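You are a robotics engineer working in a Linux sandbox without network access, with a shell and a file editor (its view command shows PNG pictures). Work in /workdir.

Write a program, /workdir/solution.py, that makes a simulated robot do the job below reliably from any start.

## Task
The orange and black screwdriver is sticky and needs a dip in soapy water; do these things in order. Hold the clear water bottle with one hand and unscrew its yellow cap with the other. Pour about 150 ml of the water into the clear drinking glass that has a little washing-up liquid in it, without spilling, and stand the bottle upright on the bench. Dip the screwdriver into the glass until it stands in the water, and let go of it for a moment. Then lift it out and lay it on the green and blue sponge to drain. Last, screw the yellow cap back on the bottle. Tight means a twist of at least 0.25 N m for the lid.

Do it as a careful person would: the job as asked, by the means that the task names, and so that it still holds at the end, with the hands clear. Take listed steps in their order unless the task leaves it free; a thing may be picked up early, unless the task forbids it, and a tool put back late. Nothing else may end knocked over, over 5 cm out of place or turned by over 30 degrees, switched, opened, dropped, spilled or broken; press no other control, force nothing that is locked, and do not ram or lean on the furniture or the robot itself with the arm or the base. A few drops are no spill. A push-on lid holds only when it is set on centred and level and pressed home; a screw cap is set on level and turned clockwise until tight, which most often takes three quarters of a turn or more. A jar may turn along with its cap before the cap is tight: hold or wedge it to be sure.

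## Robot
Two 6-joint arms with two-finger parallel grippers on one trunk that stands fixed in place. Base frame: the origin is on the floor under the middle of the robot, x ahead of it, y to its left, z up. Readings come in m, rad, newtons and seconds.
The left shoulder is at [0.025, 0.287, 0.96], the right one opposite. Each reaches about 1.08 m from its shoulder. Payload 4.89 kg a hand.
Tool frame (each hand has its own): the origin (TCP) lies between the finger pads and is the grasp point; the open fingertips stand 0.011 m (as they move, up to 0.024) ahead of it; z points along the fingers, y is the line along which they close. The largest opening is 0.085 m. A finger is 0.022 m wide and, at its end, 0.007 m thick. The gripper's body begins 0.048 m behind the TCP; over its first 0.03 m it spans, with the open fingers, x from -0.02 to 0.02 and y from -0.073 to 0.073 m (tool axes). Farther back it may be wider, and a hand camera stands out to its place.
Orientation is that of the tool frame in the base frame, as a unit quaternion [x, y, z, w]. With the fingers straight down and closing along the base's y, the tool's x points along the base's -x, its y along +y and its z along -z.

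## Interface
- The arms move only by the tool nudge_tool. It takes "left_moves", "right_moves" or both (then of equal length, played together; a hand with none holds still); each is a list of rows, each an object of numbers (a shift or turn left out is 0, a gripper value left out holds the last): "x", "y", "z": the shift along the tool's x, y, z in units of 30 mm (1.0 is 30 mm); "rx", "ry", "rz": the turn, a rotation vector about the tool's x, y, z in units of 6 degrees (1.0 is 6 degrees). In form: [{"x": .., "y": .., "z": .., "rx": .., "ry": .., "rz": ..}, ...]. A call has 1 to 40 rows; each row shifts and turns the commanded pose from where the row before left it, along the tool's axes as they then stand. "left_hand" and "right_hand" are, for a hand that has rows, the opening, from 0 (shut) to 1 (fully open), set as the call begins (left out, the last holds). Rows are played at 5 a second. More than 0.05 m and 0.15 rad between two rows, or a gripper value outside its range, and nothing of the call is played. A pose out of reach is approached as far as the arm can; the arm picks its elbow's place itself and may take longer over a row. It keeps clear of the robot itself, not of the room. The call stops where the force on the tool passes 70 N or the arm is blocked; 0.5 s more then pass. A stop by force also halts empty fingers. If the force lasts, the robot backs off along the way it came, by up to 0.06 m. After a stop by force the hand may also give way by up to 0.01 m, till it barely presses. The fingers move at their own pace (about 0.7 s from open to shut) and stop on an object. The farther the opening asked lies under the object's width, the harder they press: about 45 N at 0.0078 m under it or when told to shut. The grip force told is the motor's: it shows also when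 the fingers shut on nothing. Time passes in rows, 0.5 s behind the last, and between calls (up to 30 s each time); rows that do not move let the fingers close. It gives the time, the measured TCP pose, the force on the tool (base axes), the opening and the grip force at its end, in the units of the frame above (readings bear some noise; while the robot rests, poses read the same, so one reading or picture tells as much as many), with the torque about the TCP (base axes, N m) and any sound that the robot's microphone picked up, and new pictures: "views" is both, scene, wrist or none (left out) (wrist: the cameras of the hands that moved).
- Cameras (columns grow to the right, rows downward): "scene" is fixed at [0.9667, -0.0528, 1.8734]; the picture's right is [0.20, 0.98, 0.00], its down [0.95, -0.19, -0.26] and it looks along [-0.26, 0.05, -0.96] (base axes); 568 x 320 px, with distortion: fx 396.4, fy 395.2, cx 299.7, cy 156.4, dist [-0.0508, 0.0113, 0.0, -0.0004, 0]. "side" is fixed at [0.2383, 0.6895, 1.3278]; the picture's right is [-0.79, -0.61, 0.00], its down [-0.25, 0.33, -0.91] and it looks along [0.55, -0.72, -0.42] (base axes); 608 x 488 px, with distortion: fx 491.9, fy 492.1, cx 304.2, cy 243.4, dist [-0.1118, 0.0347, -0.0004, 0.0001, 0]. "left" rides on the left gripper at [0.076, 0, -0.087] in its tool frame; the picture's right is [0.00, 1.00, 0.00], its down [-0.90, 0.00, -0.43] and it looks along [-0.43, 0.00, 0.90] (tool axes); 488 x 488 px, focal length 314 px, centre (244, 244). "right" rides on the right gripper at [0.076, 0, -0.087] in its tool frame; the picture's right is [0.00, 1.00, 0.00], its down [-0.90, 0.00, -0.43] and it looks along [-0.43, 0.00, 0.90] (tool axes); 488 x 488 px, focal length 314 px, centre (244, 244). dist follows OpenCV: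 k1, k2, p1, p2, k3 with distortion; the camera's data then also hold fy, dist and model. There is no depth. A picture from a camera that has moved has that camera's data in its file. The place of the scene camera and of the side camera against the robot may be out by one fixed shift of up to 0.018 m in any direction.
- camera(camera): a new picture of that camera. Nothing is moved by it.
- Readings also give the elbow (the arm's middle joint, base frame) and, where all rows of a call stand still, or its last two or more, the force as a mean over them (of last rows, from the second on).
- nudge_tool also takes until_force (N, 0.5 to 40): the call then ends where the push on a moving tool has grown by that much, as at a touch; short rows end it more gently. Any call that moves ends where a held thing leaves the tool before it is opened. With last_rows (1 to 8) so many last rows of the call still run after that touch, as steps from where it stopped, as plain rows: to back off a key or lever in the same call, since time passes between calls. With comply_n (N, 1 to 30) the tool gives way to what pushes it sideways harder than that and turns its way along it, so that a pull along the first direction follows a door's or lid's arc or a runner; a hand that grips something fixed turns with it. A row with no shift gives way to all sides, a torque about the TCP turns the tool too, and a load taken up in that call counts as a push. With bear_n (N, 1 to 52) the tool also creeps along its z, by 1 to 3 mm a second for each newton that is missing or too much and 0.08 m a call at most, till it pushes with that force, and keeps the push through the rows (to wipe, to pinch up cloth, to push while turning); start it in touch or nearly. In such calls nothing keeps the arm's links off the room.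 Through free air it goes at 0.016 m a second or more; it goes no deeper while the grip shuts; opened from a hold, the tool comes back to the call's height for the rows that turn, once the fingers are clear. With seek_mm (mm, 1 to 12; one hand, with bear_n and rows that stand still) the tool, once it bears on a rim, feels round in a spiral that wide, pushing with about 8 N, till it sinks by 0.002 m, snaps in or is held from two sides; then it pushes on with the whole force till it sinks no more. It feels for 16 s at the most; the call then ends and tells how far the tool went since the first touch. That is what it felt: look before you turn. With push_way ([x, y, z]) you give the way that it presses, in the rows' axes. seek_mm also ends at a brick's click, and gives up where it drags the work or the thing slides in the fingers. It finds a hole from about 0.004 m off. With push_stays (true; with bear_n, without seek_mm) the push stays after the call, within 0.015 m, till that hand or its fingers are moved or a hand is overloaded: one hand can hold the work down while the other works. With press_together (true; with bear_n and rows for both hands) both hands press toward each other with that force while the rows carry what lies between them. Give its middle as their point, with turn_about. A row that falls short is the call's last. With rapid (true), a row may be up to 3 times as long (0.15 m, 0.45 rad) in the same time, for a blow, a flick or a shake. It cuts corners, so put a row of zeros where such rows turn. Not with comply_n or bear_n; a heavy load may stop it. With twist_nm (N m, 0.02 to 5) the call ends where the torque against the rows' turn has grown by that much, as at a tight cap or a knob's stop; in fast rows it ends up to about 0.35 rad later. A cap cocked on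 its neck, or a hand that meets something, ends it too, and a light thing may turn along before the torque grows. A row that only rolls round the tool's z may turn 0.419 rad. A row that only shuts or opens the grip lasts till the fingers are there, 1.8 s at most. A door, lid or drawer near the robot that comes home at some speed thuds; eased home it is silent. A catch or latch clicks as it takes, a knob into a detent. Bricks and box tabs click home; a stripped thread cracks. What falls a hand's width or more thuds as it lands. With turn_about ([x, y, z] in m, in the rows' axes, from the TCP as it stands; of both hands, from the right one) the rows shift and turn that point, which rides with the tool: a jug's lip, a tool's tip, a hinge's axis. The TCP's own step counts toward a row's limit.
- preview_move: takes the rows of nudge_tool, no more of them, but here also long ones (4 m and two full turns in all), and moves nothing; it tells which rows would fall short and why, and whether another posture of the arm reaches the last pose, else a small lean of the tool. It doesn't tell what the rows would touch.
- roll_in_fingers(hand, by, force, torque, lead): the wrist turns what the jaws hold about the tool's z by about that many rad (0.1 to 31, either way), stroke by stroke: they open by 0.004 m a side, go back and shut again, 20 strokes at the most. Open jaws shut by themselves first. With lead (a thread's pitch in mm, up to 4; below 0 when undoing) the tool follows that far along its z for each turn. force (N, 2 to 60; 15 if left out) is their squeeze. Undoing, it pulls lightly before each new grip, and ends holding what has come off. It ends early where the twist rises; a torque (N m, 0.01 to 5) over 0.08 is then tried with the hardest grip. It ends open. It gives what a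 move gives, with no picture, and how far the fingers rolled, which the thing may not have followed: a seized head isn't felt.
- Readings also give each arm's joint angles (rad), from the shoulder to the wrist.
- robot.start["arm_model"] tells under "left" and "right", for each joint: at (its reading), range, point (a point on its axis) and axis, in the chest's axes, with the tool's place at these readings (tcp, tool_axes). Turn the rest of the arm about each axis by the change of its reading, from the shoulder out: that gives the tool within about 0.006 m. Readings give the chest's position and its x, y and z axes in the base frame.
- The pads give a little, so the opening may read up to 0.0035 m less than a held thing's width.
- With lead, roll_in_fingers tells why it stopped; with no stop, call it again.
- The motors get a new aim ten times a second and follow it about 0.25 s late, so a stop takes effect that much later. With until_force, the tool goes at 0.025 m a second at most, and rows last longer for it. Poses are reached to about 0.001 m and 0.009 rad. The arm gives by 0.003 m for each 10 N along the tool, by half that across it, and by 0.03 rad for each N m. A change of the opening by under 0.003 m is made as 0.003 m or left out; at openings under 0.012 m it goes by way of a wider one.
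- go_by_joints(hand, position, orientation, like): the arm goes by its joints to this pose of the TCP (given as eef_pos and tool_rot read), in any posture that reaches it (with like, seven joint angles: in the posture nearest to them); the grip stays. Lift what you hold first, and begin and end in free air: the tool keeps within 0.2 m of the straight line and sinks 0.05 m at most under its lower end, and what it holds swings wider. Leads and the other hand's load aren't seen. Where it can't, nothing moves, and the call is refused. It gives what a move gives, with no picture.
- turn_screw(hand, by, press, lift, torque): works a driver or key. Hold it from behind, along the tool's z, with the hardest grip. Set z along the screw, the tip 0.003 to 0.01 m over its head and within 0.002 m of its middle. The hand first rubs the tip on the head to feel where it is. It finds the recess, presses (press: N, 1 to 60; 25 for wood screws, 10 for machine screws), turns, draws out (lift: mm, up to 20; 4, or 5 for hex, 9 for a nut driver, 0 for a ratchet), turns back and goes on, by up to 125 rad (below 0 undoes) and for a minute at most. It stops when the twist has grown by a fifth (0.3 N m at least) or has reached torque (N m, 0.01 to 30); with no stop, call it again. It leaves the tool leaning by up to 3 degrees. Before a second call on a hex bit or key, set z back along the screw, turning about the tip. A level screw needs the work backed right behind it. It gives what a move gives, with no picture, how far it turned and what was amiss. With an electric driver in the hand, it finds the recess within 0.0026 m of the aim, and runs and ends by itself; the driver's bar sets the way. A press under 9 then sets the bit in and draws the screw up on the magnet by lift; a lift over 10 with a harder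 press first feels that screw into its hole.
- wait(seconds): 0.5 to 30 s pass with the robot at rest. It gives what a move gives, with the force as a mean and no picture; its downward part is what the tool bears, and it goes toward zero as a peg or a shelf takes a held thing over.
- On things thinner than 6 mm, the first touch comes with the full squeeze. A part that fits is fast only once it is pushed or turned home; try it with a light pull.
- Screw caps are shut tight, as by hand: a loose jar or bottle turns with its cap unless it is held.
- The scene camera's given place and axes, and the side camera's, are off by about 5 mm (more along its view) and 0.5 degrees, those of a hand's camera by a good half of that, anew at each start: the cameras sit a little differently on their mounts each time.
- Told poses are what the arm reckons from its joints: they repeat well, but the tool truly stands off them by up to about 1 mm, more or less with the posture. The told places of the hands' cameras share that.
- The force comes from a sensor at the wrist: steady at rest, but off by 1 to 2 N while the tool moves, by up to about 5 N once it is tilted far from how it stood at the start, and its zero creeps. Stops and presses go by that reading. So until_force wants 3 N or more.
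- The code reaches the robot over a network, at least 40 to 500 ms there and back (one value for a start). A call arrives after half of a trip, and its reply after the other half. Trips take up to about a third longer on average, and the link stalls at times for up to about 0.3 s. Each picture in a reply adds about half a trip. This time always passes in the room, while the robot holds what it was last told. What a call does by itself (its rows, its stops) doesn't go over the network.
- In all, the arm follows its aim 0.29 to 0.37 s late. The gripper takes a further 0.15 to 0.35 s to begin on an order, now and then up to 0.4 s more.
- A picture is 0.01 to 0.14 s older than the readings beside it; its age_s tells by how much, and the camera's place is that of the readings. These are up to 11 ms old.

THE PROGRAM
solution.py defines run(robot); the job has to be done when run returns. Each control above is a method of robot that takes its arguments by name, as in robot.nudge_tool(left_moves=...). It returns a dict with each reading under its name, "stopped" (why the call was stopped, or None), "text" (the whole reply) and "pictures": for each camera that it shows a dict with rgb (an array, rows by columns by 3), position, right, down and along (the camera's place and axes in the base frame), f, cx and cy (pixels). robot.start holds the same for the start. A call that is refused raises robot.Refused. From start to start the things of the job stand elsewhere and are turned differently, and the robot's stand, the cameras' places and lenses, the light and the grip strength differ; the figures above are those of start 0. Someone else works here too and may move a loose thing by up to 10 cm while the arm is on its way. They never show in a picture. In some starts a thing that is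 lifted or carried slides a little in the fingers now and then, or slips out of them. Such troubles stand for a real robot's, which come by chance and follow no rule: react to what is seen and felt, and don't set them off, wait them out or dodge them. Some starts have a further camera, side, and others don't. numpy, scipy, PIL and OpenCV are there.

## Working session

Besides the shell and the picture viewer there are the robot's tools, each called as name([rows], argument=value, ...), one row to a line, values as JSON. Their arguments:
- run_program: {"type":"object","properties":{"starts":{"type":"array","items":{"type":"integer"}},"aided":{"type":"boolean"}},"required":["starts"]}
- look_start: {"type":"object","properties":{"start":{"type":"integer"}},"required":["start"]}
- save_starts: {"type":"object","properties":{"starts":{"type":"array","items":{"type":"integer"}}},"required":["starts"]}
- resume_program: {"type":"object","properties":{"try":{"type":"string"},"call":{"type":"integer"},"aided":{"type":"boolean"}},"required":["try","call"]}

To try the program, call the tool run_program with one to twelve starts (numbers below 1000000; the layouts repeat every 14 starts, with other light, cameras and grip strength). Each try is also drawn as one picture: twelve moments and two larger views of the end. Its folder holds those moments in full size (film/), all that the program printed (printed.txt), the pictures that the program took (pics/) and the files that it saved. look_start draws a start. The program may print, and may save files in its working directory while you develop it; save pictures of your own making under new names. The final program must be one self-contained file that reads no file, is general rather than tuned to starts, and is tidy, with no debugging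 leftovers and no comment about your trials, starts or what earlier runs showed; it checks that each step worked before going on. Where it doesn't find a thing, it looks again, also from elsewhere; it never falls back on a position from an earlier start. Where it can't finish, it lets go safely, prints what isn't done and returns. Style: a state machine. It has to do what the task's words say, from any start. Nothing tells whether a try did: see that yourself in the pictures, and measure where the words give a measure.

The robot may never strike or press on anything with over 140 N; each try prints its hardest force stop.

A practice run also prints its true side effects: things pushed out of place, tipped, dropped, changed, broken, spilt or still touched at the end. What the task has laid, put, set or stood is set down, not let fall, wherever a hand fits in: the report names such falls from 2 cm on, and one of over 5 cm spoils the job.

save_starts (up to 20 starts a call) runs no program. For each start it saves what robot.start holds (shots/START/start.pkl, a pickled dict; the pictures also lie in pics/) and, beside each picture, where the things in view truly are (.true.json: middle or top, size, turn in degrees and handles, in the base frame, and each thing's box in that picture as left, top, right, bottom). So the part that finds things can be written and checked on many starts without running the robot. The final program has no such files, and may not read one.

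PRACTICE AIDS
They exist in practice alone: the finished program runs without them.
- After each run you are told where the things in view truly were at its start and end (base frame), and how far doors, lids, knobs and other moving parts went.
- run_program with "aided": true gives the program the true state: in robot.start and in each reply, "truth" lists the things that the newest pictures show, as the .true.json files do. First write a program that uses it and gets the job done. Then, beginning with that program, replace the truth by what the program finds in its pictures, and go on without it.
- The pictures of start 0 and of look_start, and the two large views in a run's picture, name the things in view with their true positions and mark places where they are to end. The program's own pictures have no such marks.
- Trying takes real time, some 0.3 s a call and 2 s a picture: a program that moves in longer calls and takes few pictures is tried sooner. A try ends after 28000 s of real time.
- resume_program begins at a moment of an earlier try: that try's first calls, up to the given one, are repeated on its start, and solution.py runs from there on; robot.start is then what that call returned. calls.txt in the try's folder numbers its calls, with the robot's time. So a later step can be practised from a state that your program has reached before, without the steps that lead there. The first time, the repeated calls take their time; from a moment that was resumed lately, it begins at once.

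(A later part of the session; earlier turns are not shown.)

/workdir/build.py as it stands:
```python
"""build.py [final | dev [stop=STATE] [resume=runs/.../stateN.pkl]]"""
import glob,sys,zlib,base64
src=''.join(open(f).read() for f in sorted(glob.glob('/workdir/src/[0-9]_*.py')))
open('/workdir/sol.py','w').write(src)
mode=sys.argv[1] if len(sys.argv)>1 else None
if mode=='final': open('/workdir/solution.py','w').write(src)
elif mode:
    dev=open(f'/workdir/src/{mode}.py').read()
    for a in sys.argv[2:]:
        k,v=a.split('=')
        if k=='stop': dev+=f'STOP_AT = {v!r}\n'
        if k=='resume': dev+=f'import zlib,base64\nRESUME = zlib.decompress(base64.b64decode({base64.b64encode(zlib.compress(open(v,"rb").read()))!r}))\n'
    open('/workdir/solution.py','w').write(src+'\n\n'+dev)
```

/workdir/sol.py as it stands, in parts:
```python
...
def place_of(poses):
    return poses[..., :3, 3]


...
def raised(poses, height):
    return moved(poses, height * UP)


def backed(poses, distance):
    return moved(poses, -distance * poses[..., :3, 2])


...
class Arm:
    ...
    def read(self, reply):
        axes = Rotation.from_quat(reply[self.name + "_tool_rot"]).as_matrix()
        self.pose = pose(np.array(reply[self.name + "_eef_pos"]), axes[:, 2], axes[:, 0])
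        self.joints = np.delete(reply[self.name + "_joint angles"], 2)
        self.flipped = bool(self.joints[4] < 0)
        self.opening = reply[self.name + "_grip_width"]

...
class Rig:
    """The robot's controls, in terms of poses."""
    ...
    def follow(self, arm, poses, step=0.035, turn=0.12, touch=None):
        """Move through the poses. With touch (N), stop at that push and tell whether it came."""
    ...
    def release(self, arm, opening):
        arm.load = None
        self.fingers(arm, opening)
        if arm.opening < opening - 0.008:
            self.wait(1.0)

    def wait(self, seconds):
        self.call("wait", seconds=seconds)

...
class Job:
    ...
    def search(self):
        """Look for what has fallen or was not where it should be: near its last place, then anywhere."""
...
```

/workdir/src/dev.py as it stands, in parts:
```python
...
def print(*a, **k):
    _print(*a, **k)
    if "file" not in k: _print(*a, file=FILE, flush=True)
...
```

View /workdir/v/m.png

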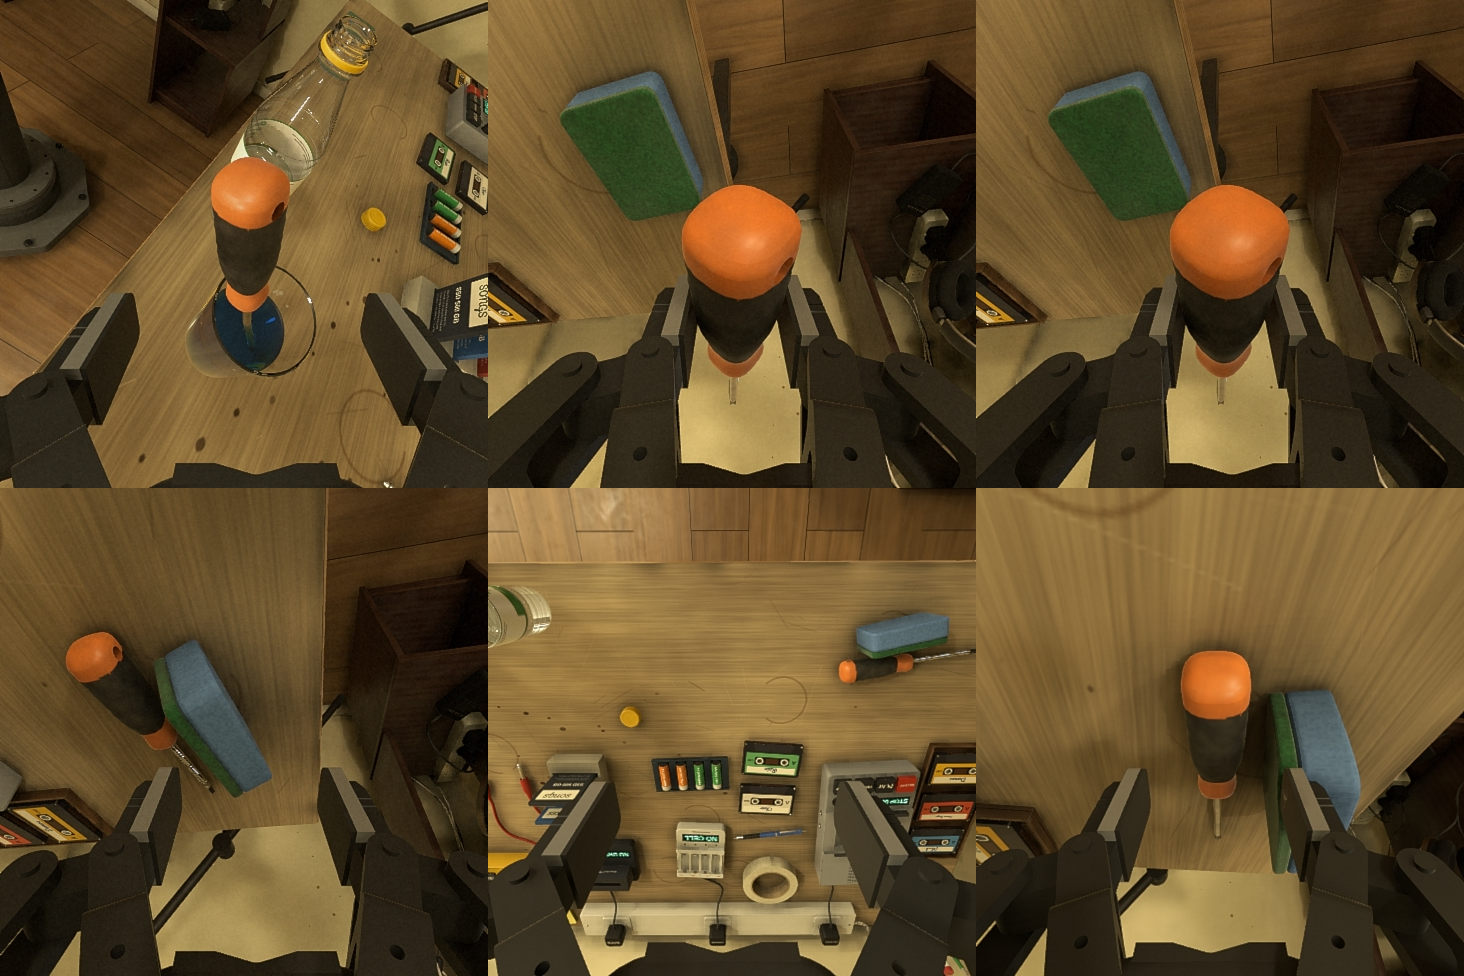

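```bash
cd /workdir && cat src/3_bench.py; cat runs/029_start209/pics/199_right.json; cat runs/029_start209/pics/207_right.json
```

```text
# ---------------------------------------------------------------- the bench and the planner

VOXEL = 2 * GRID_STEP
Plan = namedtuple("Plan", "risk arm flipped path index balls")


def posts_of(name, placed):
    """Upright cylinders (x, y, top, radius) that cover a thing."""
    if name == "sponge":
        tops = apply(placed, np.array([[x, 0.0, SPONGE_SIZE[2]] for x in (-0.02, 0.02)]))
        return np.column_stack([tops, [0.038, 0.038]])
    profile = PROFILES[name]
    along = np.linspace(0, profile[-1, 0], math.ceil(profile[-1, 0] / 0.02) + 1)
    radii = np.interp(along, *profile.T)
    tops = apply(placed, np.outer(along, UP)) + np.outer(radii, UP) * length(level(placed[:3, 2]))
    return np.column_stack([tops, radii])


def gaps_to_posts(balls, posts):
    beside = np.hypot(balls[..., 0, None] - posts[:, 0], balls[..., 1, None] - posts[:, 1]) - posts[:, 3]
    above = balls[..., 2, None] - posts[:, 2]
    outside = np.hypot(np.maximum(beside, 0), np.maximum(above, 0))
    return (outside + np.minimum(np.maximum(beside, above), 0)).min(axis=-1) - balls[..., 3]


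def gaps_to_arms(balls, others):
    """The room that an arm's spheres have to the others, and its hand to its own forearm, less a margin."""
    gaps = gaps_between(balls, others)
    hand, forearm = balls[..., HAND_BALLS, None, :], balls[..., None, FOREARM_BALLS, :]
    own = length(hand[..., :3] - forearm[..., :3]) - hand[..., 3] - forearm[..., 3]
    gaps[..., HAND_BALLS] = np.minimum(gaps[..., HAND_BALLS], own.min(axis=-1))
    return gaps - 0.015


def hazard(gaps):
    """A cost for passing this close to something."""
    return np.where(gaps > -0.004, np.exp(-np.maximum(gaps, -0.004) / 0.008), math.inf)


def shunning(balls, others):
    """For each candidate's spheres, a bounded cost for coming close to the others."""
    return np.minimum(hazard(gaps_between(balls, others).min(axis=-1) - 0.015), 5.0)


def safest(plans):
    return min((plan for plan in plans if plan is not None), key=lambda plan: plan.risk, default=None)


class Bench:
    """What stands where, and which ways that leaves open for an arm."""

    def __init__(self, rig):
        self.rig = rig
        self.things = {}
        self.edge = None
        self.room = None
        self.failures = [np.eye(4)]  # tool poses at which a step has gone wrong

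    def chart(self, views):
        """Find the front edge, and how far each place is from the things that the job leaves alone."""
        self.edge = front_edge(views)
        heights = clutter_heights(views, self.things) * (GRID[..., 0] > self.edge + 0.015)
        heights = ndimage.maximum_filter(heights, 2)[1::2, 1::2]
        free = heights[..., None] < (np.arange(40) + 0.5) * VOXEL
        self.room = (ndimage.distance_transform_edt(free) - 0.5) * VOXEL

    @contextmanager
    def supposing(self, name, placed):
        """Plan as if the thing were in that pose, or with None as if it had been picked up."""
        before = dict(self.things)
        self.things.pop(name, None)
        if placed is not None:
            self.things[name] = placed
        try:
            yield
        finally:
            self.things.clear()
            self.things.update(before)

    def spots(self, step=0.04):
        """Places on the front part of the bench."""
        return on_bench(list(itertools.product(self.edge + np.arange(0.055, 0.3, step), np.arange(-0.52, 0.5, step))))

    def gaps(self, balls, near=()):
        """The room round each sphere. The fingers and what they hold may touch what is named in near."""
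        gaps = np.full(balls.shape[:-1], 1.0)
        if self.room is not None:
            cells = np.moveaxis((balls[..., :3] - GRID[0, 0] - VOXEL / 4) / VOXEL, -1, 0)
            gaps = ndimage.map_coordinates(self.room, cells, order=1, mode="nearest") - balls[..., 3]
        if "clutter" in near:  # the chart overstates low things, so the fingers may feel their way among them
            gaps[..., FINGER_BALLS] = np.maximum(gaps[..., FINGER_BALLS], -0.003)
        rooms = {name: gaps_to_posts(balls, posts_of(name, placed)) for name, placed in self.things.items()}
        rooms["bench"] = balls[..., 2] - balls[..., 3] - BENCH
        for name, room in rooms.items():
            part = slice(PAD_BALLS.start if name in near else None)
            gaps[..., part] = np.minimum(gaps[..., part], room[..., part])
        return gaps

    def plan(self, arm, flipped, paths, opening, load=None, near=(), others=None, costs=0.0):
        """The least risky of the paths, or None. Others are spheres to shun in place of the other arm."""
        joints = arm.solve(paths, flipped)
        freedom = arm.freedom(joints).min(axis=1)
        jumps = np.abs(np.diff(joints, axis=1)).max(axis=(1, 2), initial=0)
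        usable = np.flatnonzero((freedom > 0) & (jumps < 1.8) & np.isfinite(costs))
        if not len(usable):
            return None
        others = self.rig.other(arm).balls_now() if others is None else others
        balls = arm.balls(joints[usable], opening, load)
        gaps = np.minimum(self.gaps(balls, near), gaps_to_arms(balls, others))
        from_failures = np.abs((paths[usable, :, None] - self.failures) * [1, 1, 1, 6]).max(axis=(3, 4))
        risks = (hazard(gaps.min(axis=1)).sum(axis=1) + 2 * np.exp(-freedom[usable] / 0.01)
                 + 1.5 * (from_failures < 0.3).any(axis=1).sum(axis=1)
                 + 0.02 * np.abs(joints[usable, 0] - arm.joints).sum(axis=1)
                 + np.broadcast_to(costs, len(paths))[usable])
        best = np.argmin(risks)
        if math.isinf(risks[best]):
            return None
        return Plan(risks[best], arm, flipped, paths[usable[best]], usable[best], balls[best].reshape(-1, 4))

    def route(self, arm, goal):
        """Poses that lead to the goal: up and back as far as is needed, across, and down again."""
        def detours(end):
            inward = unit(level(arm.base - place_of(end)))
            return moved(end, np.array([lift * UP + pull * inward for pull in (0, 0.12)
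                                        for lift in (0, 0.05, 0.12, 0.24)]))

        ways = course(arm.pose, detours(arm.pose)[:, None], detours(goal)[None], goal).reshape(-1, 4, 4, 4)
        shares = np.concatenate([np.linspace(0, 1, 5)[1:], np.linspace(1, 2, 21)[1:], np.linspace(2, 3, 5)[1:]])
        blend = np.maximum(0, 1 - np.abs(shares[:, None] - np.arange(4)))
        joints = arm.solve(ways, arm.flipped)
        reachable = np.isfinite(joints).all(axis=(1, 2))
        turned, _ = arm.frames(blend @ joints[reachable])
        paths = moved(turned, blend @ place_of(ways[reachable]) - place_of(turned))
        joints = arm.solve(paths, arm.flipped)
        smooth = (arm.freedom(joints) > -0.005).all(axis=1) & (np.abs(np.diff(joints, axis=1)) < 0.7).all(axis=(1, 2))
        if not smooth.any():
            raise Setback(f"the {arm.name} hand cannot reach its goal")
        paths, balls = paths[smooth], arm.balls(joints[smooth], arm.opening, arm.load)

        def room_of(spheres):
            return np.minimum(self.gaps(spheres), gaps_to_arms(spheres, self.rig.other(arm).balls_now()))

        gaps = room_of(balls)
        places = place_of(paths)
        steps = length(np.diff(places, axis=1, prepend=np.tile(place_of(arm.pose), (len(paths), 1, 1))))
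        over_floor = 0.0 if arm.load is None else ramp(self.edge - places[..., 0], -0.06, -0.02)
        costs = (steps * (1 + 2 * over_floor) + 20 * (steps + 0.005) * np.exp(-gaps / 0.01).sum(axis=2)).sum(axis=1)
        best = np.argmin(costs)
        if (gaps[best] < np.minimum(room_of(arm.balls_now()), gaps[best, -1]).clip(max=0) - 0.004).any():
            raise Setback(f"there is no free way for the {arm.name} hand")
        return paths[best]


# Paths for each kind of move. Those named after a thing are poses of that thing, not of the tool.

HOLD_HEIGHT, CAP_GRIP_HEIGHT = 0.095, 0.0245
BOTTLE_LIFT, SLIDE_ROOM = 0.045, 0.025  # the carried bottle may slide down in the fingers
DODGING_SLANT, TIPPING_SLANT = 35 * DEG, 50 * DEG
ENTERING_LEAN, RESTING_LEAN, SPINS = 15 * DEG, 23 * DEG, 16
BOTTLE_GRIP = np.linalg.inv(pose(HOLD_HEIGHT * UP, AHEAD, UP))
CAP_GRIP = np.linalg.inv(pose(CAP_GRIP_HEIGHT * UP, -UP, AHEAD))


def spun(placed, angles):
    """The poses of a round thing turned about its own axis."""
    return placed @ pose(np.zeros(3), UP, heading(angles))


def holding(poses, grip):
    """The tool's poses for a thing's poses."""
    return poses @ np.linalg.inv(grip)


def side_approach(tool):
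    """The hand comes in high, so that its camera looks down on the bottle's neck."""
    return course(raised(backed(tool, 0.13), 0.15), raised(backed(tool, 0.055), 0.1), tool)


def cap_approach(place):
    """From above, with half a turn on the way, so that the camera sees the place from both sides."""
    yaws = around(8)[:, None] + np.array([0, 0.5, 1, 1]) * math.pi
    heights = CAP_GRIP_HEIGHT + np.array([0.06, 0.06, 0.06, 0.0])
    return pose(place + np.outer(heights, UP), -UP, heading(yaws))


def slanted(place, yaws, slant):
    """Tool poses that point down and, by the slant, toward the yaws; the camera is on that side."""
    return pose(place, np.sin(slant) * heading(yaws) - np.cos(slant) * UP, heading(yaws))


def upright_slant(grip):
    """The slant of the tool at which a cap in this grip is upright."""
    return math.atan2(grip[0, 2], -grip[2, 2])


def cap_pick(placed):
    """Paths to the cap, and their costs. The lesser slant only gives room; the greater one is for tipping it."""
    axis, middle = placed[:3, 2], cap_middle(placed)
    on_side = abs(axis[2]) < 0.5
    yaws = bearing(-axis) + around(2) if on_side else around(12)
    choices = [(0.0, yaws, 3.0 * (axis[2] < 0.5)), (DODGING_SLANT, yaws, 4.0)]
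    if axis[2] < 0.5:
        choices.append((TIPPING_SLANT, yaws[:1] if on_side else yaws, 0.0))
    tools, costs = [], []
    for slant, ways, cost in choices:
        offset = [-0.006 if on_side else 0.006, 0.0, -0.021] if slant else [0.0, 0.0, CAP_HEIGHT / 2 - CAP_GRIP_HEIGHT]
        tools.append(slanted(middle, ways, slant) @ pose(offset, UP, AHEAD))
        costs += [cost] * len(ways)
    tools = np.concatenate(tools)
    return course(backed(tools, 0.12), backed(tools, 0.035), tools), np.array(costs)


def cap_onto(places, yaws, grip):
    """Tool paths that set the cap down, tipped if it was taken at a slant; last, the way to take it again."""
    slant = (upright_slant(grip) + math.pi / 4) % (math.pi / 2) - math.pi / 4
    tools = slanted(places[:, None], yaws, slant)
    held = tools @ grip
    resting = cap_lying(place_of(tools), held[..., :3, 2])
    tools = moved(tools, place_of(resting - held))
    again = slanted(cap_middle(resting), yaws, TIPPING_SLANT * (resting[..., 2, 2:3] < 0.5))
    return course(raised(tools, 0.07), tools, backed(again, 0.03)).reshape(-1, 3, 4, 4)


def driver_grips(anywhere):
    """Ways to hold the handle, near its balance or anywhere, with the fingertips clear of what it lies on."""
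    places = (0.02, 0.036, 0.052, 0.066, 0.09) if anywhere else (0.052, 0.066)
    for along, tilt, side in itertools.product(places, np.array([-45, -25, 0, 25, 45]) * DEG, (1, -1)):
        way = np.array([math.cos(tilt), 0.0, math.sin(tilt)])
        depth = FINGERTIP - (HANDLE_RADIUS - 0.003 - FINGER_WIDTH / 2 * abs(math.sin(tilt))) / math.cos(tilt)
        cost = 0.8 * tilt ** 2 + 20 * abs(along - DRIVER_BALANCE)
        yield cost, np.linalg.inv(pose(along * UP - depth * way, way, side * UP))


def driver_in_glass(glass, lean):
    """Standing on its tip and leaning by that angle, toward each side in turn."""
    sides = heading(around(12))
    axes = -math.cos(lean) * UP - math.sin(lean) * sides
    tips = place_of(glass) + GLASS_FLOOR * UP - 0.057 * lean * sides
    return axis_pose(tips - DRIVER_LENGTH * axes, axes)


def driver_into(glass):
    """Tip first down to the floor, leaning nearly as it will when it rests on the rim."""
    standing = spun(driver_in_glass(glass, ENTERING_LEAN)[:, None], around(SPINS)).reshape(-1, 4, 4)
    return course(backed(standing, 0.135), backed(standing, 0.06), standing)


def driver_onto(places, yaws):
    """Level, with its balance over the place; first aside, from where the hand's camera sees the place."""
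    resting = lying(places[:, None] + (HANDLE_RADIUS - 0.002) * UP, yaws, DRIVER_BALANCE + 0.014).reshape(-1, 4, 4)
    aside = moved(resting, np.array([0.07, -0.07])[:, None, None] * resting[:, :3, 1] + 0.11 * UP)
    return course(aside, raised(resting, 0.035), resting).reshape(-1, 3, 4, 4)


def bottle_pouring(glass, way, side, tilts):
    """The bottle leaning toward way by each of the tilts, its lip as low over the glass as is safe."""
    tilts = np.asarray(tilts, float)[:, None]
    short = 0.005 + 0.11 * ramp(-tilts, -FIRST_TILT, 0.0)
    along = np.linspace(-SLIDE_ROOM, MOUTH, 60)
    back, bulge = along - MOUTH, np.interp(along, *BOTTLE.T) - LIP_RADIUS
    ahead, up = back * np.sin(tilts) + bulge * np.cos(tilts), back * np.cos(tilts) - bulge * np.sin(tilts)
    over_glass = ramp(ahead - short, -GLASS_RADIUS - 0.025, -GLASS_RADIUS - 0.012)
    floor = BOTTLE_LIFT - SLIDE_ROOM + (GLASS_RIM - 0.008) * over_glass
    lips = place_of(glass) - short * way + (floor - up).max(axis=1, keepdims=True) * UP
    axes, undersides = np.sin(tilts) * way + np.cos(tilts) * UP, np.cos(tilts) * way - np.sin(tilts) * UP
    return pose(lips - MOUTH * axes - LIP_RADIUS * undersides, axes, side * np.cross(UP, way))


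def viewpoints(target, distance, pitches):
    """Tool poses from which the hand's camera looks at the target, from all round, either way up."""
    yaws, pitches, ups = (each.ravel()[:, None] for each in np.meshgrid(around(24), pitches, (1, -1)))
    alongs = heading(yaws[:, 0]) * np.cos(pitches) - np.sin(pitches) * UP
    mount = pose(CAMERA_PLACE, np.array([-math.sin(CAMERA_TILT), 0.0, math.cos(CAMERA_TILT)]), AHEAD)
    return holding(pose(target - distance * alongs, alongs, ups * UP), mount), alongs


def bottle_capacity(tilts):
    """How much the bottle keeps at each tilt."""
    along = np.arange(0.002, MOUTH, 0.002)[:, None]
    radii, across = np.interp(along, *BOTTLE.T) - 0.001, np.arange(-0.032, 0.032, 0.0005)
    cells = 2 * np.sqrt(np.maximum(radii ** 2 - across ** 2, 0)) * 0.002 * 0.0005 * 1e6
    return np.array([cells[(along - MOUTH) * math.cos(tilt) < (across - LIP_RADIUS) * math.sin(tilt)].sum()
                     for tilt in tilts])


def glass_volume(surface):
    """How much the glass holds between the soap's level and that height."""
    low, high = np.interp([SOAP_LEVEL, surface], *GLASS_INSIDE.T)
    return 1e6 * math.pi * (surface - SOAP_LEVEL) * (low ** 2 + low * high + high ** 2) / 3


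{"position": [0.5456, 0.2716, 0.9709], "right": [-0.9849, 0.1731, -0.0036], "down": [0.1143, 0.6659, 0.7372], "along": [0.13, 0.7257, -0.6756], "f": 313.5, "cx": 244.0, "cy": 244.0, "age_s": 0.047}{"position": [0.6098, 0.2313, 0.9328], "right": [-0.9863, 0.1649, -0.0027], "down": [0.1073, 0.6545, 0.7484], "along": [0.1251, 0.7379, -0.6633], "f": 313.5, "cx": 244.0, "cy": 244.0, "age_s": 0.042}
```

```bash
cd /workdir && cat src/probe.py && cat src/dev.py
```

```text
import pickle
def run(robot):
    rig = Rig(robot); bench = Bench(rig); bench.edge = 0.585; rng = np.random.default_rng(1); out = []
    for arm in rig.arms: rig.follow(arm, bench.route(arm, arm.home(False)))
    bench.things["x"] = None; bench.things.clear()
    shown = 0
    for flipped in (False, True):
      for arm in rig.arms:
        if flipped: rig.change_posture(arm, True)
        n = 0
        while n < (130 if arm.name == "left" else 50):
            p = np.array([rng.uniform(0.45, 0.8), arm.side * rng.uniform(-0.4, 0.5), rng.uniform(0.8, 1.1)])
            z = heading(rng.uniform(-1.6, 1.6)) * 1.0 - rng.uniform(-0.2, 1.2) * UP
            goal = pose(p, z, rng.normal(size=3))
            q = arm.solve(goal, flipped)
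            if not arm.freedom(q) > 0: continue
            b = arm.balls(q, 0.085, None)
            if (b[5:, 0] - b[5:, 3]).min() > 0.34: continue
            try: path = bench.route(arm, goal)
            except Setback: continue
            path = resample(np.concatenate([arm.pose[None], path]), 0.04, 0.13)
            if len(path) > 40: continue
            steps = np.linalg.inv(path[:-1]) @ path[1:]
            numbers = np.hstack([place_of(steps) / 0.03, Rotation.from_matrix(steps[:, :3, :3]).as_rotvec() / (6 * DEG)])
            rows = [dict(zip(("x", "y", "z", "rx", "ry", "rz"), row)) for row in numbers.round(5).tolist()]
            try: r = robot.preview_move(**{arm.name + "_moves": rows})
            except robot.Refused as e: print("refused", e); continue
            n += 1
            out.append((arm.name, flipped, path[1:], r["text"]))
            if shown < 3: print({k: v for k, v in r.items()}); shown += 1
            pickle.dump(out, open("probe.pkl", "wb"))
# ---- development hooks (not part of the final program)
import pickle, time, traceback
np.set_printoptions(precision=4, suppress=True, linewidth=200)
STOP_AT = None
LOG = []
TRUE = {}
KEY = {"bottle": "water bottle", "glass": "drinking glass", "driver": "cross screwdriver", "sponge": "sponge", "cap": "lid"}
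MID = {"bottle": 0.1065, "glass": 0.055, "driver": 0.102, "sponge": 0.016, "cap": 0.0065}
FILE = open("log.txt", "w")
JOB = []
def log(*a):
    print(*a, file=FILE, flush=True)
_print = print
def print(*a, **k):
    _print(*a, **k)
    if "file" not in k: _print(*a, file=FILE, flush=True)
NCALL = [0]
class Spy:
    def __init__(s, robot): s.r = robot; s.start = robot.start; s.Refused = robot.Refused
    def __getattr__(s, name):
        def f(**k):
            NCALL[0] += 1
            rep = getattr(s.r, name)(**k)
            if name == "camera":
                TRUE.clear()
                for t in rep.get("truth", []): TRUE[t["name"]] = t
                return rep
            h = k.get("hand") or ("left" if "left_moves" in k else "right")
            log(f"   #{NCALL[0]} t={rep['t']:.1f} {name} {h}", {a: (len(b) if isinstance(b, list) else b) for a, b in k.items() if a not in ("hand","position","orientation","like")},
                np.round(rep[h + "_eef_pos"], 4), "F", np.round(rep[h + "_wrist_force"], 1), "w", rep[h + "_grip_width"], rep["stopped"] or "")
            if name == "roll_in_fingers": log("      ", {a: rep[a] for a in rep if a in ("fingers rolled", "strokes")}, rep[h + "_ft_torque"], rep["left_ft_torque"], rep["left_wrist_force"])
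            extra = [l for l in rep["text"].split("\n") if any(w in l.lower() for w in ("sound", "heard", "short", "thud", "crack", "click"))]
            if extra: log("      TEXT", extra)
            return rep
        return f
_view = Eyes.view
def view(self, camera):
    v = _view(self, camera)
    j = JOB[0]
    LOG.append(dict(camera=camera, cam={k: x for k, x in v.camera.items() if k != "rgb"}, tint=v.tint, truth=dict(TRUE), things=dict(j.things),
                    screens=np.vstack([a.balls(a.joints, a.opening, None) for a in self.rig.arms]), state=j.next_state().name, surface=j.surface,
                    arms=[(a.pose, a.opening, a.load and tuple(a.load)) for a in self.rig.arms], capped=j.capped, rest=j.driver_rest, mounts=dict(self.mounts)))
    off = []
    for n, P, held in [(n, P, 0) for n, P in j.things.items()] + [(a.load.name, a.held_pose(), 1) for a in self.rig.arms if a.load]:
        t = TRUE.get(KEY[n])
        if t:
            d = place_of(P) + MID[n] * P[:3, 2] - t["centre"]
            if length(d) > (0.004 if held else 0.008): off.append(f"OFF {'held ' * held}{n} {np.round(d * 1000)} tilt {t.get('tilt')} vs {math.acos(min(1, abs(P[2, 2]))) / DEG:.0f}")
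    log(f"   view {len(LOG) - 1} {camera}", *off)
    pickle.dump(LOG, open("views.pkl", "wb"))
    return v
Eyes.view = view
def error(name, P):
    t = TRUE.get(KEY[name])
    if not t: return ""
    if name == "bottle" and t["tilt"] > 3: pass
    c = place_of(P) + {"bottle": 0.1065, "glass": 0.055, "driver": 0.102, "sponge": 0.016, "cap": 0.0065}[name] * P[:3, 2]
    return f"err {np.round((c - t['centre']) * 1000, 1)} tilt {t.get('tilt')}"
_locate = locate
def locate(views, guesses, marks, moves, last=None):
    P = _locate(views, guesses, marks, moves, last)
    if P is not None: log("   locate q", [round(float(fit([v], marks, P, moves).quality), 2) for v in views])
    return P
_spot = Job.spot
def spot(self, name, views):
    b = self.things[name]; P = _spot(self, name, views)
    log("   spot", name, place_of(P), "moved", np.round(place_of(P - b) * 1000, 1), error(name, P))
    return P
Job.spot = spot
_neck = Job.sight_neck
def sight_neck(self):
    P = _neck(self); log("   neck", error("bottle", P)); return P
Job.sight_neck = sight_neck
_inspect = Job.inspect
def inspect(self, arm, views=()):
    b = arm.held_pose(); ok = _inspect(self, arm, views); P = arm.held_pose()
    log("   inspect", arm.load.name, ok, "moved", np.round(place_of(P - b) * 1000, 1), "deg", round(float(strides(np.stack([b, P]))[1][0] / DEG), 1), "before", error(arm.load.name, b), "after", error(arm.load.name, P))
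    return ok
Job.inspect = inspect
_bottle = Job.inspect_bottle
def inspect_bottle(self):
    b = self.holder.held_pose(); _bottle(self); P = self.holder.held_pose()
    if length(place_of(P - b)) > 1e-6: log("   inspect bottle moved", np.round(place_of(P - b) * 1000, 1), "deg", round(float(strides(np.stack([b, P]))[1][0] / DEG), 1), "before", error("bottle", b), "after", error("bottle", P))
Job.inspect_bottle = inspect_bottle
_level = water_level
def water_level(*a):
    h = _level(*a); log(f"   level {h:.4f} ml {glass_volume(h):.0f} tilt {math.acos(min(1, JOB[0].holder.held_pose()[2, 2])) / DEG:.1f}"); return h
_next = Job.next_state
class Stop(Exception): pass
def run(robot):
    job = Job(Spy(robot)); JOB.append(job)
    for st in State:
        if hasattr(job, st.value):
            def wrap(f=getattr(job, st.value), st=st):
                if st.name == STOP_AT: raise Stop
                try: f()
                finally:
                    pickle.dump(dict(n=NCALL[0], job={k: v for k, v in job.__dict__.items() if k in ("missing","driver_rest","surface","capped","opened","poured","stood","dipped","jammed","turned","crowded","overviews","steady","tight","clear")}, things=job.things, edge=job.bench.edge,
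                                     room=None if job.bench.room is None else job.bench.room.astype(np.float16), tints=job.eyes.tints, mounts=job.eyes.mounts, loads=[a.load and tuple(a.load) for a in job.rig.arms]), open(f"state{NCALL[0]}.pkl", "wb"))
                    log(f" after {st.name} #{NCALL[0]} cpu {time.process_time():.0f}", {n: place_of(P)[:2].round(3).tolist() for n, P in job.things.items()})
            setattr(job, st.value, wrap)
    if RESUME:
        s = pickle.loads(RESUME); job.__dict__.update(s["job"]); job.things.update(s["things"]); job.bench.edge = s["edge"]; job.bench.room = s["room"].astype(float)
        job.eyes.tints, job.eyes.mounts = s["tints"], s["mounts"]
        for a, l in zip(job.rig.arms, s["loads"]): a.load = l and Load(*l)
        NCALL[0] = s["n"]
    try: job.run()
    except Stop: pass
    except Exception: print(traceback.format_exc())
RESUME = None
```

```bash
cd /workdir && cat > src/probe.py <<'EOF'
np.set_printoptions(precision=4, suppress=True, linewidth=200)
def run(robot):
    rig = Rig(robot); arm = rig.right
    def tell(tag, cam="right"):
        rep = robot.camera(camera=cam)
        print(tag, place_of(arm.pose), "w", arm.opening, "F", rep.get("right_wrist_force"))
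        for t in rep.get("truth", []):
            if t["name"] in ("cross screwdriver", "sponge"): print("    ", {k: v for k, v in t.items() if k not in ("box",)})
    print(arm.pose)
    tell("above")
    goal = raised(arm.pose, -0.035)
    print(rig.follow(arm, raised(goal, 0.02), step=0.005, touch=4))
    print(rig.follow(arm, raised(goal, -0.025), step=0.002, touch=3))
    print("sunk", place_of(arm.pose - goal))
    tell("down"); robot.camera(camera="side"); robot.camera(camera="scene")
    rig.release(arm, 0.055)
    tell("open"); robot.camera(camera="side")
    rig.wait(1.0)
    tell("waited")
    rig.follow(arm, backed(arm.pose, 0.08), step=0.012)
    tell("back")
EOF
python3 build.py probe
```

```text
(no output)
```

resume_program(try="029_start209", call=172, aided=true)

```text
start 209: the program ran to its end; ended at 381 s after 13 calls; force stops 0; side effects: none; picture: runs/030_start209/film.png
truly, at the start (base frame, m): water bottle middle [0.622, 0.032, 0.856], turned -122.0 degrees; drinking glass middle [0.691, -0.252, 0.805], turned 20.0 degrees; repair bench top top [0.96, -0.07, 0.75], turned 0.0 degrees; cross screwdriver middle [0.722, -0.431, 0.765], turned 106.0 degrees; sponge middle [0.636, 0.387, 0.766]; lid middle [0.622, 0.032, 0.96], turned -122.0 degrees
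truly, at the end (base frame, m): water bottle middle [0.639, -0.12, 0.856], turned -110.0 degrees; drinking glass middle [0.691, -0.252, 0.805], turned 20.0 degrees; repair bench top top [0.96, -0.07, 0.75], turned 0.0 degrees; cross screwdriver middle [0.66, 0.419, 0.795], turned 75.0 degrees; sponge middle [0.636, 0.387, 0.766]; tape stop key middle [0.909, 0.344, 0.794], slid to -0.0 (shut 0.0, open 0.004); tape rewind key middle [0.907, 0.378, 0.794], slid to -0.0 (shut 0.0, open 0.004); cassette middle [0.88, 0.23, 0.754], turned -94.0 degrees; tape play key middle [0.905, 0.412, 0.794], slid to -0.0 (shut 0.0, open 0.004); tape record key middle [0.903, 0.445, 0.794], slid to -0.0 (shut 0.0, open 0.004); tape volume knob middle [0.942, 0.341, 0.796], turned to 0.0 degrees (shut 0.0, open 270.0); rechargeable battery middle [0.909, 0.135, 0.76], turned -88.0 degrees; cassette middle [0.898, 0.555, 0.758], turned -90.0 degrees; cassette middle [0.965, 0.225, 0.754], turned -93.0 degrees; tape recorder lid middle [0.994, 0.399, 0.804], turned to -0.0 degrees (shut 0.0, open 100.0); rechargeable battery middle [0.91, 0.105, 0.76], turned -88.0 degrees
truly, parts that move: tape rewind key slides from 0 (shut) to 4 (open) mm: -0 at the start, -0 to -0 on the way, -0 at the end; tape play key slides from 0 (shut) to 4 (open) mm: -0 at the start, -0 to -0 on the way, -0 at the end; tape stop key slides from 0 (shut) to 4 (open) mm: -0 at the start, -0 to -0 on the way, -0 at the end; echo time knob turns from 0 (shut) to 270 (open) degrees: 0 at the start, 0 to 0 on the way, 0 at the end; echo mix knob turns from 0 (shut) to 270 (open) degrees: 0 at the start, 0 to 0 on the way, 0 at the end; tape record key slides from 0 (shut) to 4 (open) mm: -0 at the start, -0 to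 -0 on the way, -0 at the end; tape volume knob turns from 0 (shut) to 270 (open) degrees: 0 at the start, 0 to 0 on the way, 0 at the end; tape recorder lid turns from 0 (shut) to 100 (open) degrees: -0 at the start, -0 to -0 on the way, -0 at the end
[[-0.1558 -0.9854  0.0679  0.6322]
 [-0.9059  0.17    0.3878  0.365 ]
 [-0.3937 -0.0011 -0.9192  0.8433]
 [ 0.      0.      0.      1.    ]]
above [0.6322 0.365  0.8433] w 0.0341 F None
     {'name': 'cross screwdriver', 'centre': [0.64, 0.421, 0.831], 'size': [0.204, 0.034, 0.031], 'yaw': 82.0, 'tilt': 39, 'foot_top_z': [0.808, 0.855], 'handles': [[0.632, 0.365, 0.83]]}
     {'name': 'sponge', 'centre': [0.636, 0.387, 0.766], 'corners': [[0.662, 0.434, 0.753], [0.602, 0.429, 0.767], [0.61, 0.34, 0.779], [0.67, 0.345, 0.753]], 'top_z': 0.782}
False
True
sunk [0.0001 0.     0.0017]
down [0.6323 0.365  0.81  ] w 0.0335 F None
     {'name': 'cross screwdriver', 'centre': [0.64, 0.421, 0.798], 'size': [0.204, 0.034, 0.031], 'yaw': 82.0, 'tilt': 39, 'foot_top_z': [0.774, 0.821], 'handles': [[0.632, 0.365, 0.797]]}
     {'name': 'sponge', 'centre': [0.636, 0.387, 0.766], 'corners': [[0.662, 0.434, 0.753], [0.602, 0.429, 0.753], [0.61, 0.34, 0.766], [0.67, 0.345, 0.767]], 'top_z': 0.782}
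open [0.6323 0.3648 0.8097] w 0.0556 F None
     {'name': 'cross screwdriver', 'centre': [0.642, 0.423, 0.796], 'size': [0.204, 0.034, 0.031], 'yaw': 84.0, 'tilt': 35, 'foot_top_z': [0.766, 0.826], 'handles': [[0.637, 0.366, 0.8]]}
     {'name': 'sponge', 'centre': [0.636, 0.387, 0.766], 'corners': [[0.662, 0.434, 0.769], [0.602, 0.429, 0.753], [0.61, 0.34, 0.753], [0.67, 0.345, 0.753]], 'top_z': 0.782}
waited [0.6324 0.3648 0.8098] w 0.0556 F None
     {'name': 'cross screwdriver', 'centre': [0.657, 0.421, 0.795], 'size': [0.204, 0.034, 0.031], 'yaw': 77.0, 'tilt': 7, 'foot_top_z': [0.766, 0.823], 'handles': [[0.644, 0.367, 0.802]]}
     {'name': 'sponge', 'centre': [0.636, 0.387, 0.766], 'corners': [[0.662, 0.434, 0.768], [0.602, 0.429, 0.753], [0.61, 0.34, 0.753], [0.669, 0.345, 0.753]], 'top_z': 0.782}
back [0.627  0.3337 0.8828] w 0.0556 F None
     {'name': 'cross screwdriver', 'centre': [0.66, 0.419, 0.795], 'size': [0.204, 0.034, 0.031], 'yaw': 75.0, 'tilt': 7, 'foot_top_z': [0.772, 0.818], 'handles': [[0.645, 0.365, 0.797]]}
     {'name': 'sponge', 'centre': [0.636, 0.387, 0.766], 'corners': [[0.663, 0.434, 0.778], [0.602, 0.429, 0.754], [0.61, 0.34, 0.754], [0.67, 0.345, 0.779]], 'top_z': 0.782}
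```

```bash
cd /workdir && cat > src/probe.py <<'EOF'
np.set_printoptions(precision=4, suppress=True, linewidth=200)
def run(robot):
    rig = Rig(robot); arm = rig.right
    def tell(tag, cam="right"):
        rep = robot.camera(camera=cam)
        print(tag, place_of(arm.pose), "w", arm.opening)
        for t in rep.get("truth", []):
            if t["name"] in ("cross screwdriver", "sponge"): print("    ", {k: v for k, v in t.items() if k in ("centre", "yaw", "tilt", "handles", "top_z")})
    goal = raised(arm.pose, -0.035)
    print(rig.follow(arm, raised(goal, 0.02), step=0.005, touch=4))
    print(rig.follow(arm, raised(goal, -0.025), step=0.002, touch=3))
    VARIANT
    rig.follow(arm, backed(arm.pose, 0.08), step=0.012)
    tell("back")
    rig.wait(5.0)
    tell("later")
EOF
cp src/probe.py v/probe_t.py; sed -i 's/VARIANT/rig.release(arm, 0.055)/' src/probe.py; python3 build.py probe
```

```text
(no output)
```

resume_program(try="029_start209", call=172, aided=true)

```text
start 209: the program ran to its end; ended at 384 s after 7 calls; force stops 0; side effects: sponge tipped; picture: runs/031_start209/film.png
truly, at the start (base frame, m): water bottle middle [0.622, 0.032, 0.856], turned -122.0 degrees; drinking glass middle [0.691, -0.252, 0.805], turned 20.0 degrees; repair bench top top [0.96, -0.07, 0.75], turned 0.0 degrees; cross screwdriver middle [0.722, -0.431, 0.765], turned 106.0 degrees; sponge middle [0.636, 0.387, 0.766]; lid middle [0.622, 0.032, 0.96], turned -122.0 degrees
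truly, at the end (base frame, m): water bottle middle [0.639, -0.12, 0.856], turned -110.0 degrees; drinking glass middle [0.691, -0.252, 0.805], turned 20.0 degrees; repair bench top top [0.96, -0.07, 0.75], turned 0.0 degrees; cross screwdriver middle [0.723, 0.425, 0.758], turned 105.0 degrees; sponge middle [0.676, 0.389, 0.783]; tape stop key middle [0.909, 0.344, 0.794], slid to -0.0 (shut 0.0, open 0.004); tape rewind key middle [0.907, 0.378, 0.794], slid to -0.0 (shut 0.0, open 0.004); cassette middle [0.88, 0.23, 0.754], turned -94.0 degrees; tape play key middle [0.905, 0.412, 0.794], slid to -0.0 (shut 0.0, open 0.004); tape record key middle [0.903, 0.445, 0.794], slid to -0.0 (shut 0.0, open 0.004); tape volume knob middle [0.942, 0.341, 0.796], turned to 0.0 degrees (shut 0.0, open 270.0); rechargeable battery middle [0.909, 0.135, 0.76], turned -88.0 degrees; cassette middle [0.898, 0.555, 0.758], turned -90.0 degrees; cassette middle [0.965, 0.225, 0.754], turned -93.0 degrees; tape recorder lid middle [0.994, 0.399, 0.804], turned to -0.0 degrees (shut 0.0, open 100.0); rechargeable battery middle [0.91, 0.105, 0.76], turned -88.0 degrees
truly, parts that move: tape rewind key slides from 0 (shut) to 4 (open) mm: -0 at the start, -0 to -0 on the way, -0 at the end; tape play key slides from 0 (shut) to 4 (open) mm: -0 at the start, -0 to -0 on the way, -0 at the end; tape stop key slides from 0 (shut) to 4 (open) mm: -0 at the start, -0 to -0 on the way, -0 at the end; tape record key slides from 0 (shut) to 4 (open) mm: -0 at the start, -0 to -0 on the way, -0 at the end; tape volume knob turns from 0 (shut) to 270 (open) degrees: 0 at the start, 0 to 0 on the way, 0 at the end; tape recorder lid turns from 0 (shut) to 100 (open) degrees: -0 at the start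, -0 to -0 on the way, -0 at the end
False
True
back [0.6277 0.3336 0.8826] w 0.0556
     {'centre': [0.726, 0.426, 0.759], 'yaw': 108.0, 'tilt': 151, 'handles': [[0.744, 0.373, 0.766]]}
     {'centre': [0.674, 0.388, 0.783], 'top_z': 0.815}
later [0.6276 0.3337 0.8826] w 0.0556
     {'centre': [0.723, 0.425, 0.758], 'yaw': 105.0, 'tilt': 173, 'handles': [[0.737, 0.371, 0.765]]}
     {'centre': [0.676, 0.389, 0.783], 'top_z': 0.815}
```

```bash
cd /workdir && cat > src/probe.py <<'EOF'
np.set_printoptions(precision=4, suppress=True, linewidth=200)
def run(robot):
    rig = Rig(robot); arm = rig.right
    def tell(tag, cam="right"):
        rep = robot.camera(camera=cam)
        d = {t["name"]: t for t in rep.get("truth", [])}
        a, s = d["cross screwdriver"], d["sponge"]
        print(tag, rep.get("t"), a["centre"], a["yaw"], a["tilt"], a["handles"], a["foot_top_z"], s["centre"], s["top_z"])
    goal = raised(arm.pose, -0.035)
    print(rig.follow(arm, raised(goal, 0.02), step=0.005, touch=4))
    print(rig.follow(arm, raised(goal, -0.025), step=0.002, touch=3))
    rig.release(arm, 0.055)
    for i in range(22): tell(i)
    rig.wait(1.0)
    tell("waited")
    rig.follow(arm, backed(arm.pose, 0.08), step=0.012)
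    tell("back")
    rig.wait(20.0)
    tell("later")
EOF
python3 build.py probe
python3 - <<'EOF'
import glob,re
for f in sorted(glob.glob('/workdir/runs/02[0-8]_*/log.txt')):
    L=open(f).read().split('\n')
    for i,l in enumerate(L):
        if l=='DRAIN':
            seg=[]
            for m in L[i+1:]:
                if m.startswith(' after'): break
                seg.append(m)
            w=[re.search(r' w (\S+)',m).group(1) for m in seg if 'until_force' in m]
            sp=[m for m in seg if 'spot driver' in m]
            if w and (float(w[0])>0.0322 or not sp): print(f.split('/')[-2],w,sp and sp[0].split('moved')[1])
EOF
grep -l "^DRAIN" runs/02[0-8]_*/log.txt | wc -l
```

```text
020_start108 ['0.0336', '0.0323']  [-2.4 -0.1  0. ] err [ 0.6 -1.5 -0.3] tilt 8
020_start109 ['0.0337', '0.0337']  [-3.1  6.3  0.1] err [-2.9 -3.8 -1.3] tilt 43
020_start111 ['0.0337', '0.0337']  [4.  5.7 0. ] err [-2.8  2.6 -0.3] tilt 66
020_start114 ['0.0337', '0.0337']  [ 1.1 11.9  0. ] err [ 4.  -1.1 -1.3] tilt 47
020_start115 ['0.034', '0.034']  [6.3 3.8 0.1] err [ 2.7 -3.4 -0.3] tilt 9
020_start116 ['0.034', '0.034']  [-0.9 -1.7  0.1] err [ 2.1 -3.4 -1.3] tilt 20
021_start111 ['0.0333', '0.0333']  [5.5 5.6 0.1] err [ 3.5  1.8 -1.3] tilt 42
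021_start119 ['0.0341', '0.0341']  [-3.9  4.   0.1] err [ 1.3  4.  -0.3] tilt 8
021_start121 ['0.0333', '0.0333']  [-0.8  1.9  0.1] err [-1.5  5.3 -1.3] tilt 45
021_start122 ['0.0331', '0.0331']  [-2.5  1.8  0. ] err [-1.3  0.7 -0.3] tilt 12
021_start124 ['0.0332', '0.0332']  [-11.1   8.9   0.1] err [ 2.4  2.5 -0.3] tilt 9
021_start125 ['0.0331', '0.0331']  [7.1 4.6 0.1] err [ 3.3  1.9 -1.3] tilt 44
021_start127 ['0.0335', '0.0335']  [11.8  1.5  0.1] err [ 0.8 -3.5 -1.3] tilt 6
021_start128 ['0.0333', '0.0333']  [11.9 -9.3  0. ] err [-0.7  1.6 -0.3] tilt 10
021_start129 ['0.0339', '0.0339']  [-0.8 -4.4  0.1] err [ 5.3 -0.2 -1.3] tilt 43
023_start130 ['0.0336', '0.0336']  [ 0.1 -0.9  0.1] err [ 1.8 -2.9 -0.3] tilt 14
023_start132 ['0.0333', '0.0333']  [-9.4  9.5  0.1] err [ 2.5  1.4 -0.3] tilt 12
023_start133 ['0.034', '0.034']  [-5.1  3.6  0.1] err [ 0.9  4.9 -0.3] tilt 7
023_start135 ['0.0336', '0.0336']  [-4.9  2.   0.1] err [-2.4  3.5 -1.3] tilt 38
023_start136 ['0.0333', '0.0333']  [15.7 -7.   0. ] err [ 1.8  2.1 -0.3] tilt 10
023_start138 ['0.0334', '0.0334']  [-6.2  5.5  0.1] err [ 2.8  2.7 -0.3] tilt 7
023_start139 ['0.0332', '0.0332']  [6.1 5.3 0. ] err [ 3.1  0.7 -1.3] tilt 43
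025_start141 ['0.0333', '0.0333']  [-5.   2.2  0.1] err [-2.7  2.7 -1.3] tilt 38
025_start146 ['0.0323', '0.0323']  [2.1 0.6 0.1] err [ 1.1  3.6 -0.3] tilt 6
025_start147 ['0.0333', '0.0333']  [-17.8   1.5   0. ] err [-1.   4.2 -0.3] tilt 11
025_start150 ['0.0333', '0.0333']  [14.1  1.5  0. ] err [ 0.1 -0.3 -0.3] tilt 7
026_start140 ['0.0335', '0.0335']  [-2.  -1.   0.1] err [ 0.4 -2.7  6.7] tilt 161
027_start149 ['0.0331', '0.0331']  [1.3 3.7 0.1] err [-2.7  4.5 -0.3] tilt 47
027_start151 ['0.0327', '0.0327']  [ 4.5 13.1  0. ] err [2.6 0.8 7.7] tilt 166
027_start152 ['0.0336', '0.0336']  [-8.1  6.9  0.1] err [ 2.1  2.9 -0.3] tilt 8
027_start153 ['0.0331', '0.0331']  [4.  4.6 0. ] err [ 3.7  0.4 -1.3] tilt 44
027_start155 ['0.0333', '0.0333']  [-4.2  6.4  0.1] err [ 0.6  0.1 -1.3] tilt 7
027_start156 ['0.0336', '0.0336']  [11.8 -8.9  0. ] err [ 0.2  1.  -0.3] tilt 7
027_start157 ['0.0325', '0.0325']  [5.6 9.5 0.1] err [ 5.6  0.5 -1.3] tilt 42
027_start158 ['0.0327', '0.0327']  [-1.  -0.1  0.1] err [ 1.1 -2.9 -1.3] tilt 6
027_start160 ['0.0329', '0.0329']  [-13.1   1.9   0.1] err [-0.2 -3.5  6.7] tilt 162
028_start164 ['0.0339', '0.0339']  [3.4 1.3 0.1] err [ 2.8  2.6 -1.3] tilt 19
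028_start166 ['0.0324', '0.0324']  [-10.3   5.3   0.1] err [ 1.  -5.8  0.7] tilt 78
028_start167 ['0.0333', '0.0333']  [7.  4.3 0.1] err [ 3.4  1.5 -1.3] tilt 45
028_start168 ['0.0324', '0.0324']  [ 2.8 -2.6  0. ] err [-0.1 -0.6 -0.3] tilt 16
028_start170 ['0.0336', '0.0336']  [2.9 7.6 0. ] err [ 5.1 -1.9 -0.3] tilt 48
028_start171 ['0.0333', '0.0333']  [5.3 6.6 0.1] err [ 5.6  0.1 -1.3] tilt 42
028_start172 ['0.0328', '0.0328']  [-0.2  0.3  0.1] err [ 2.3 -2.7 -1.3] tilt 6
70
```

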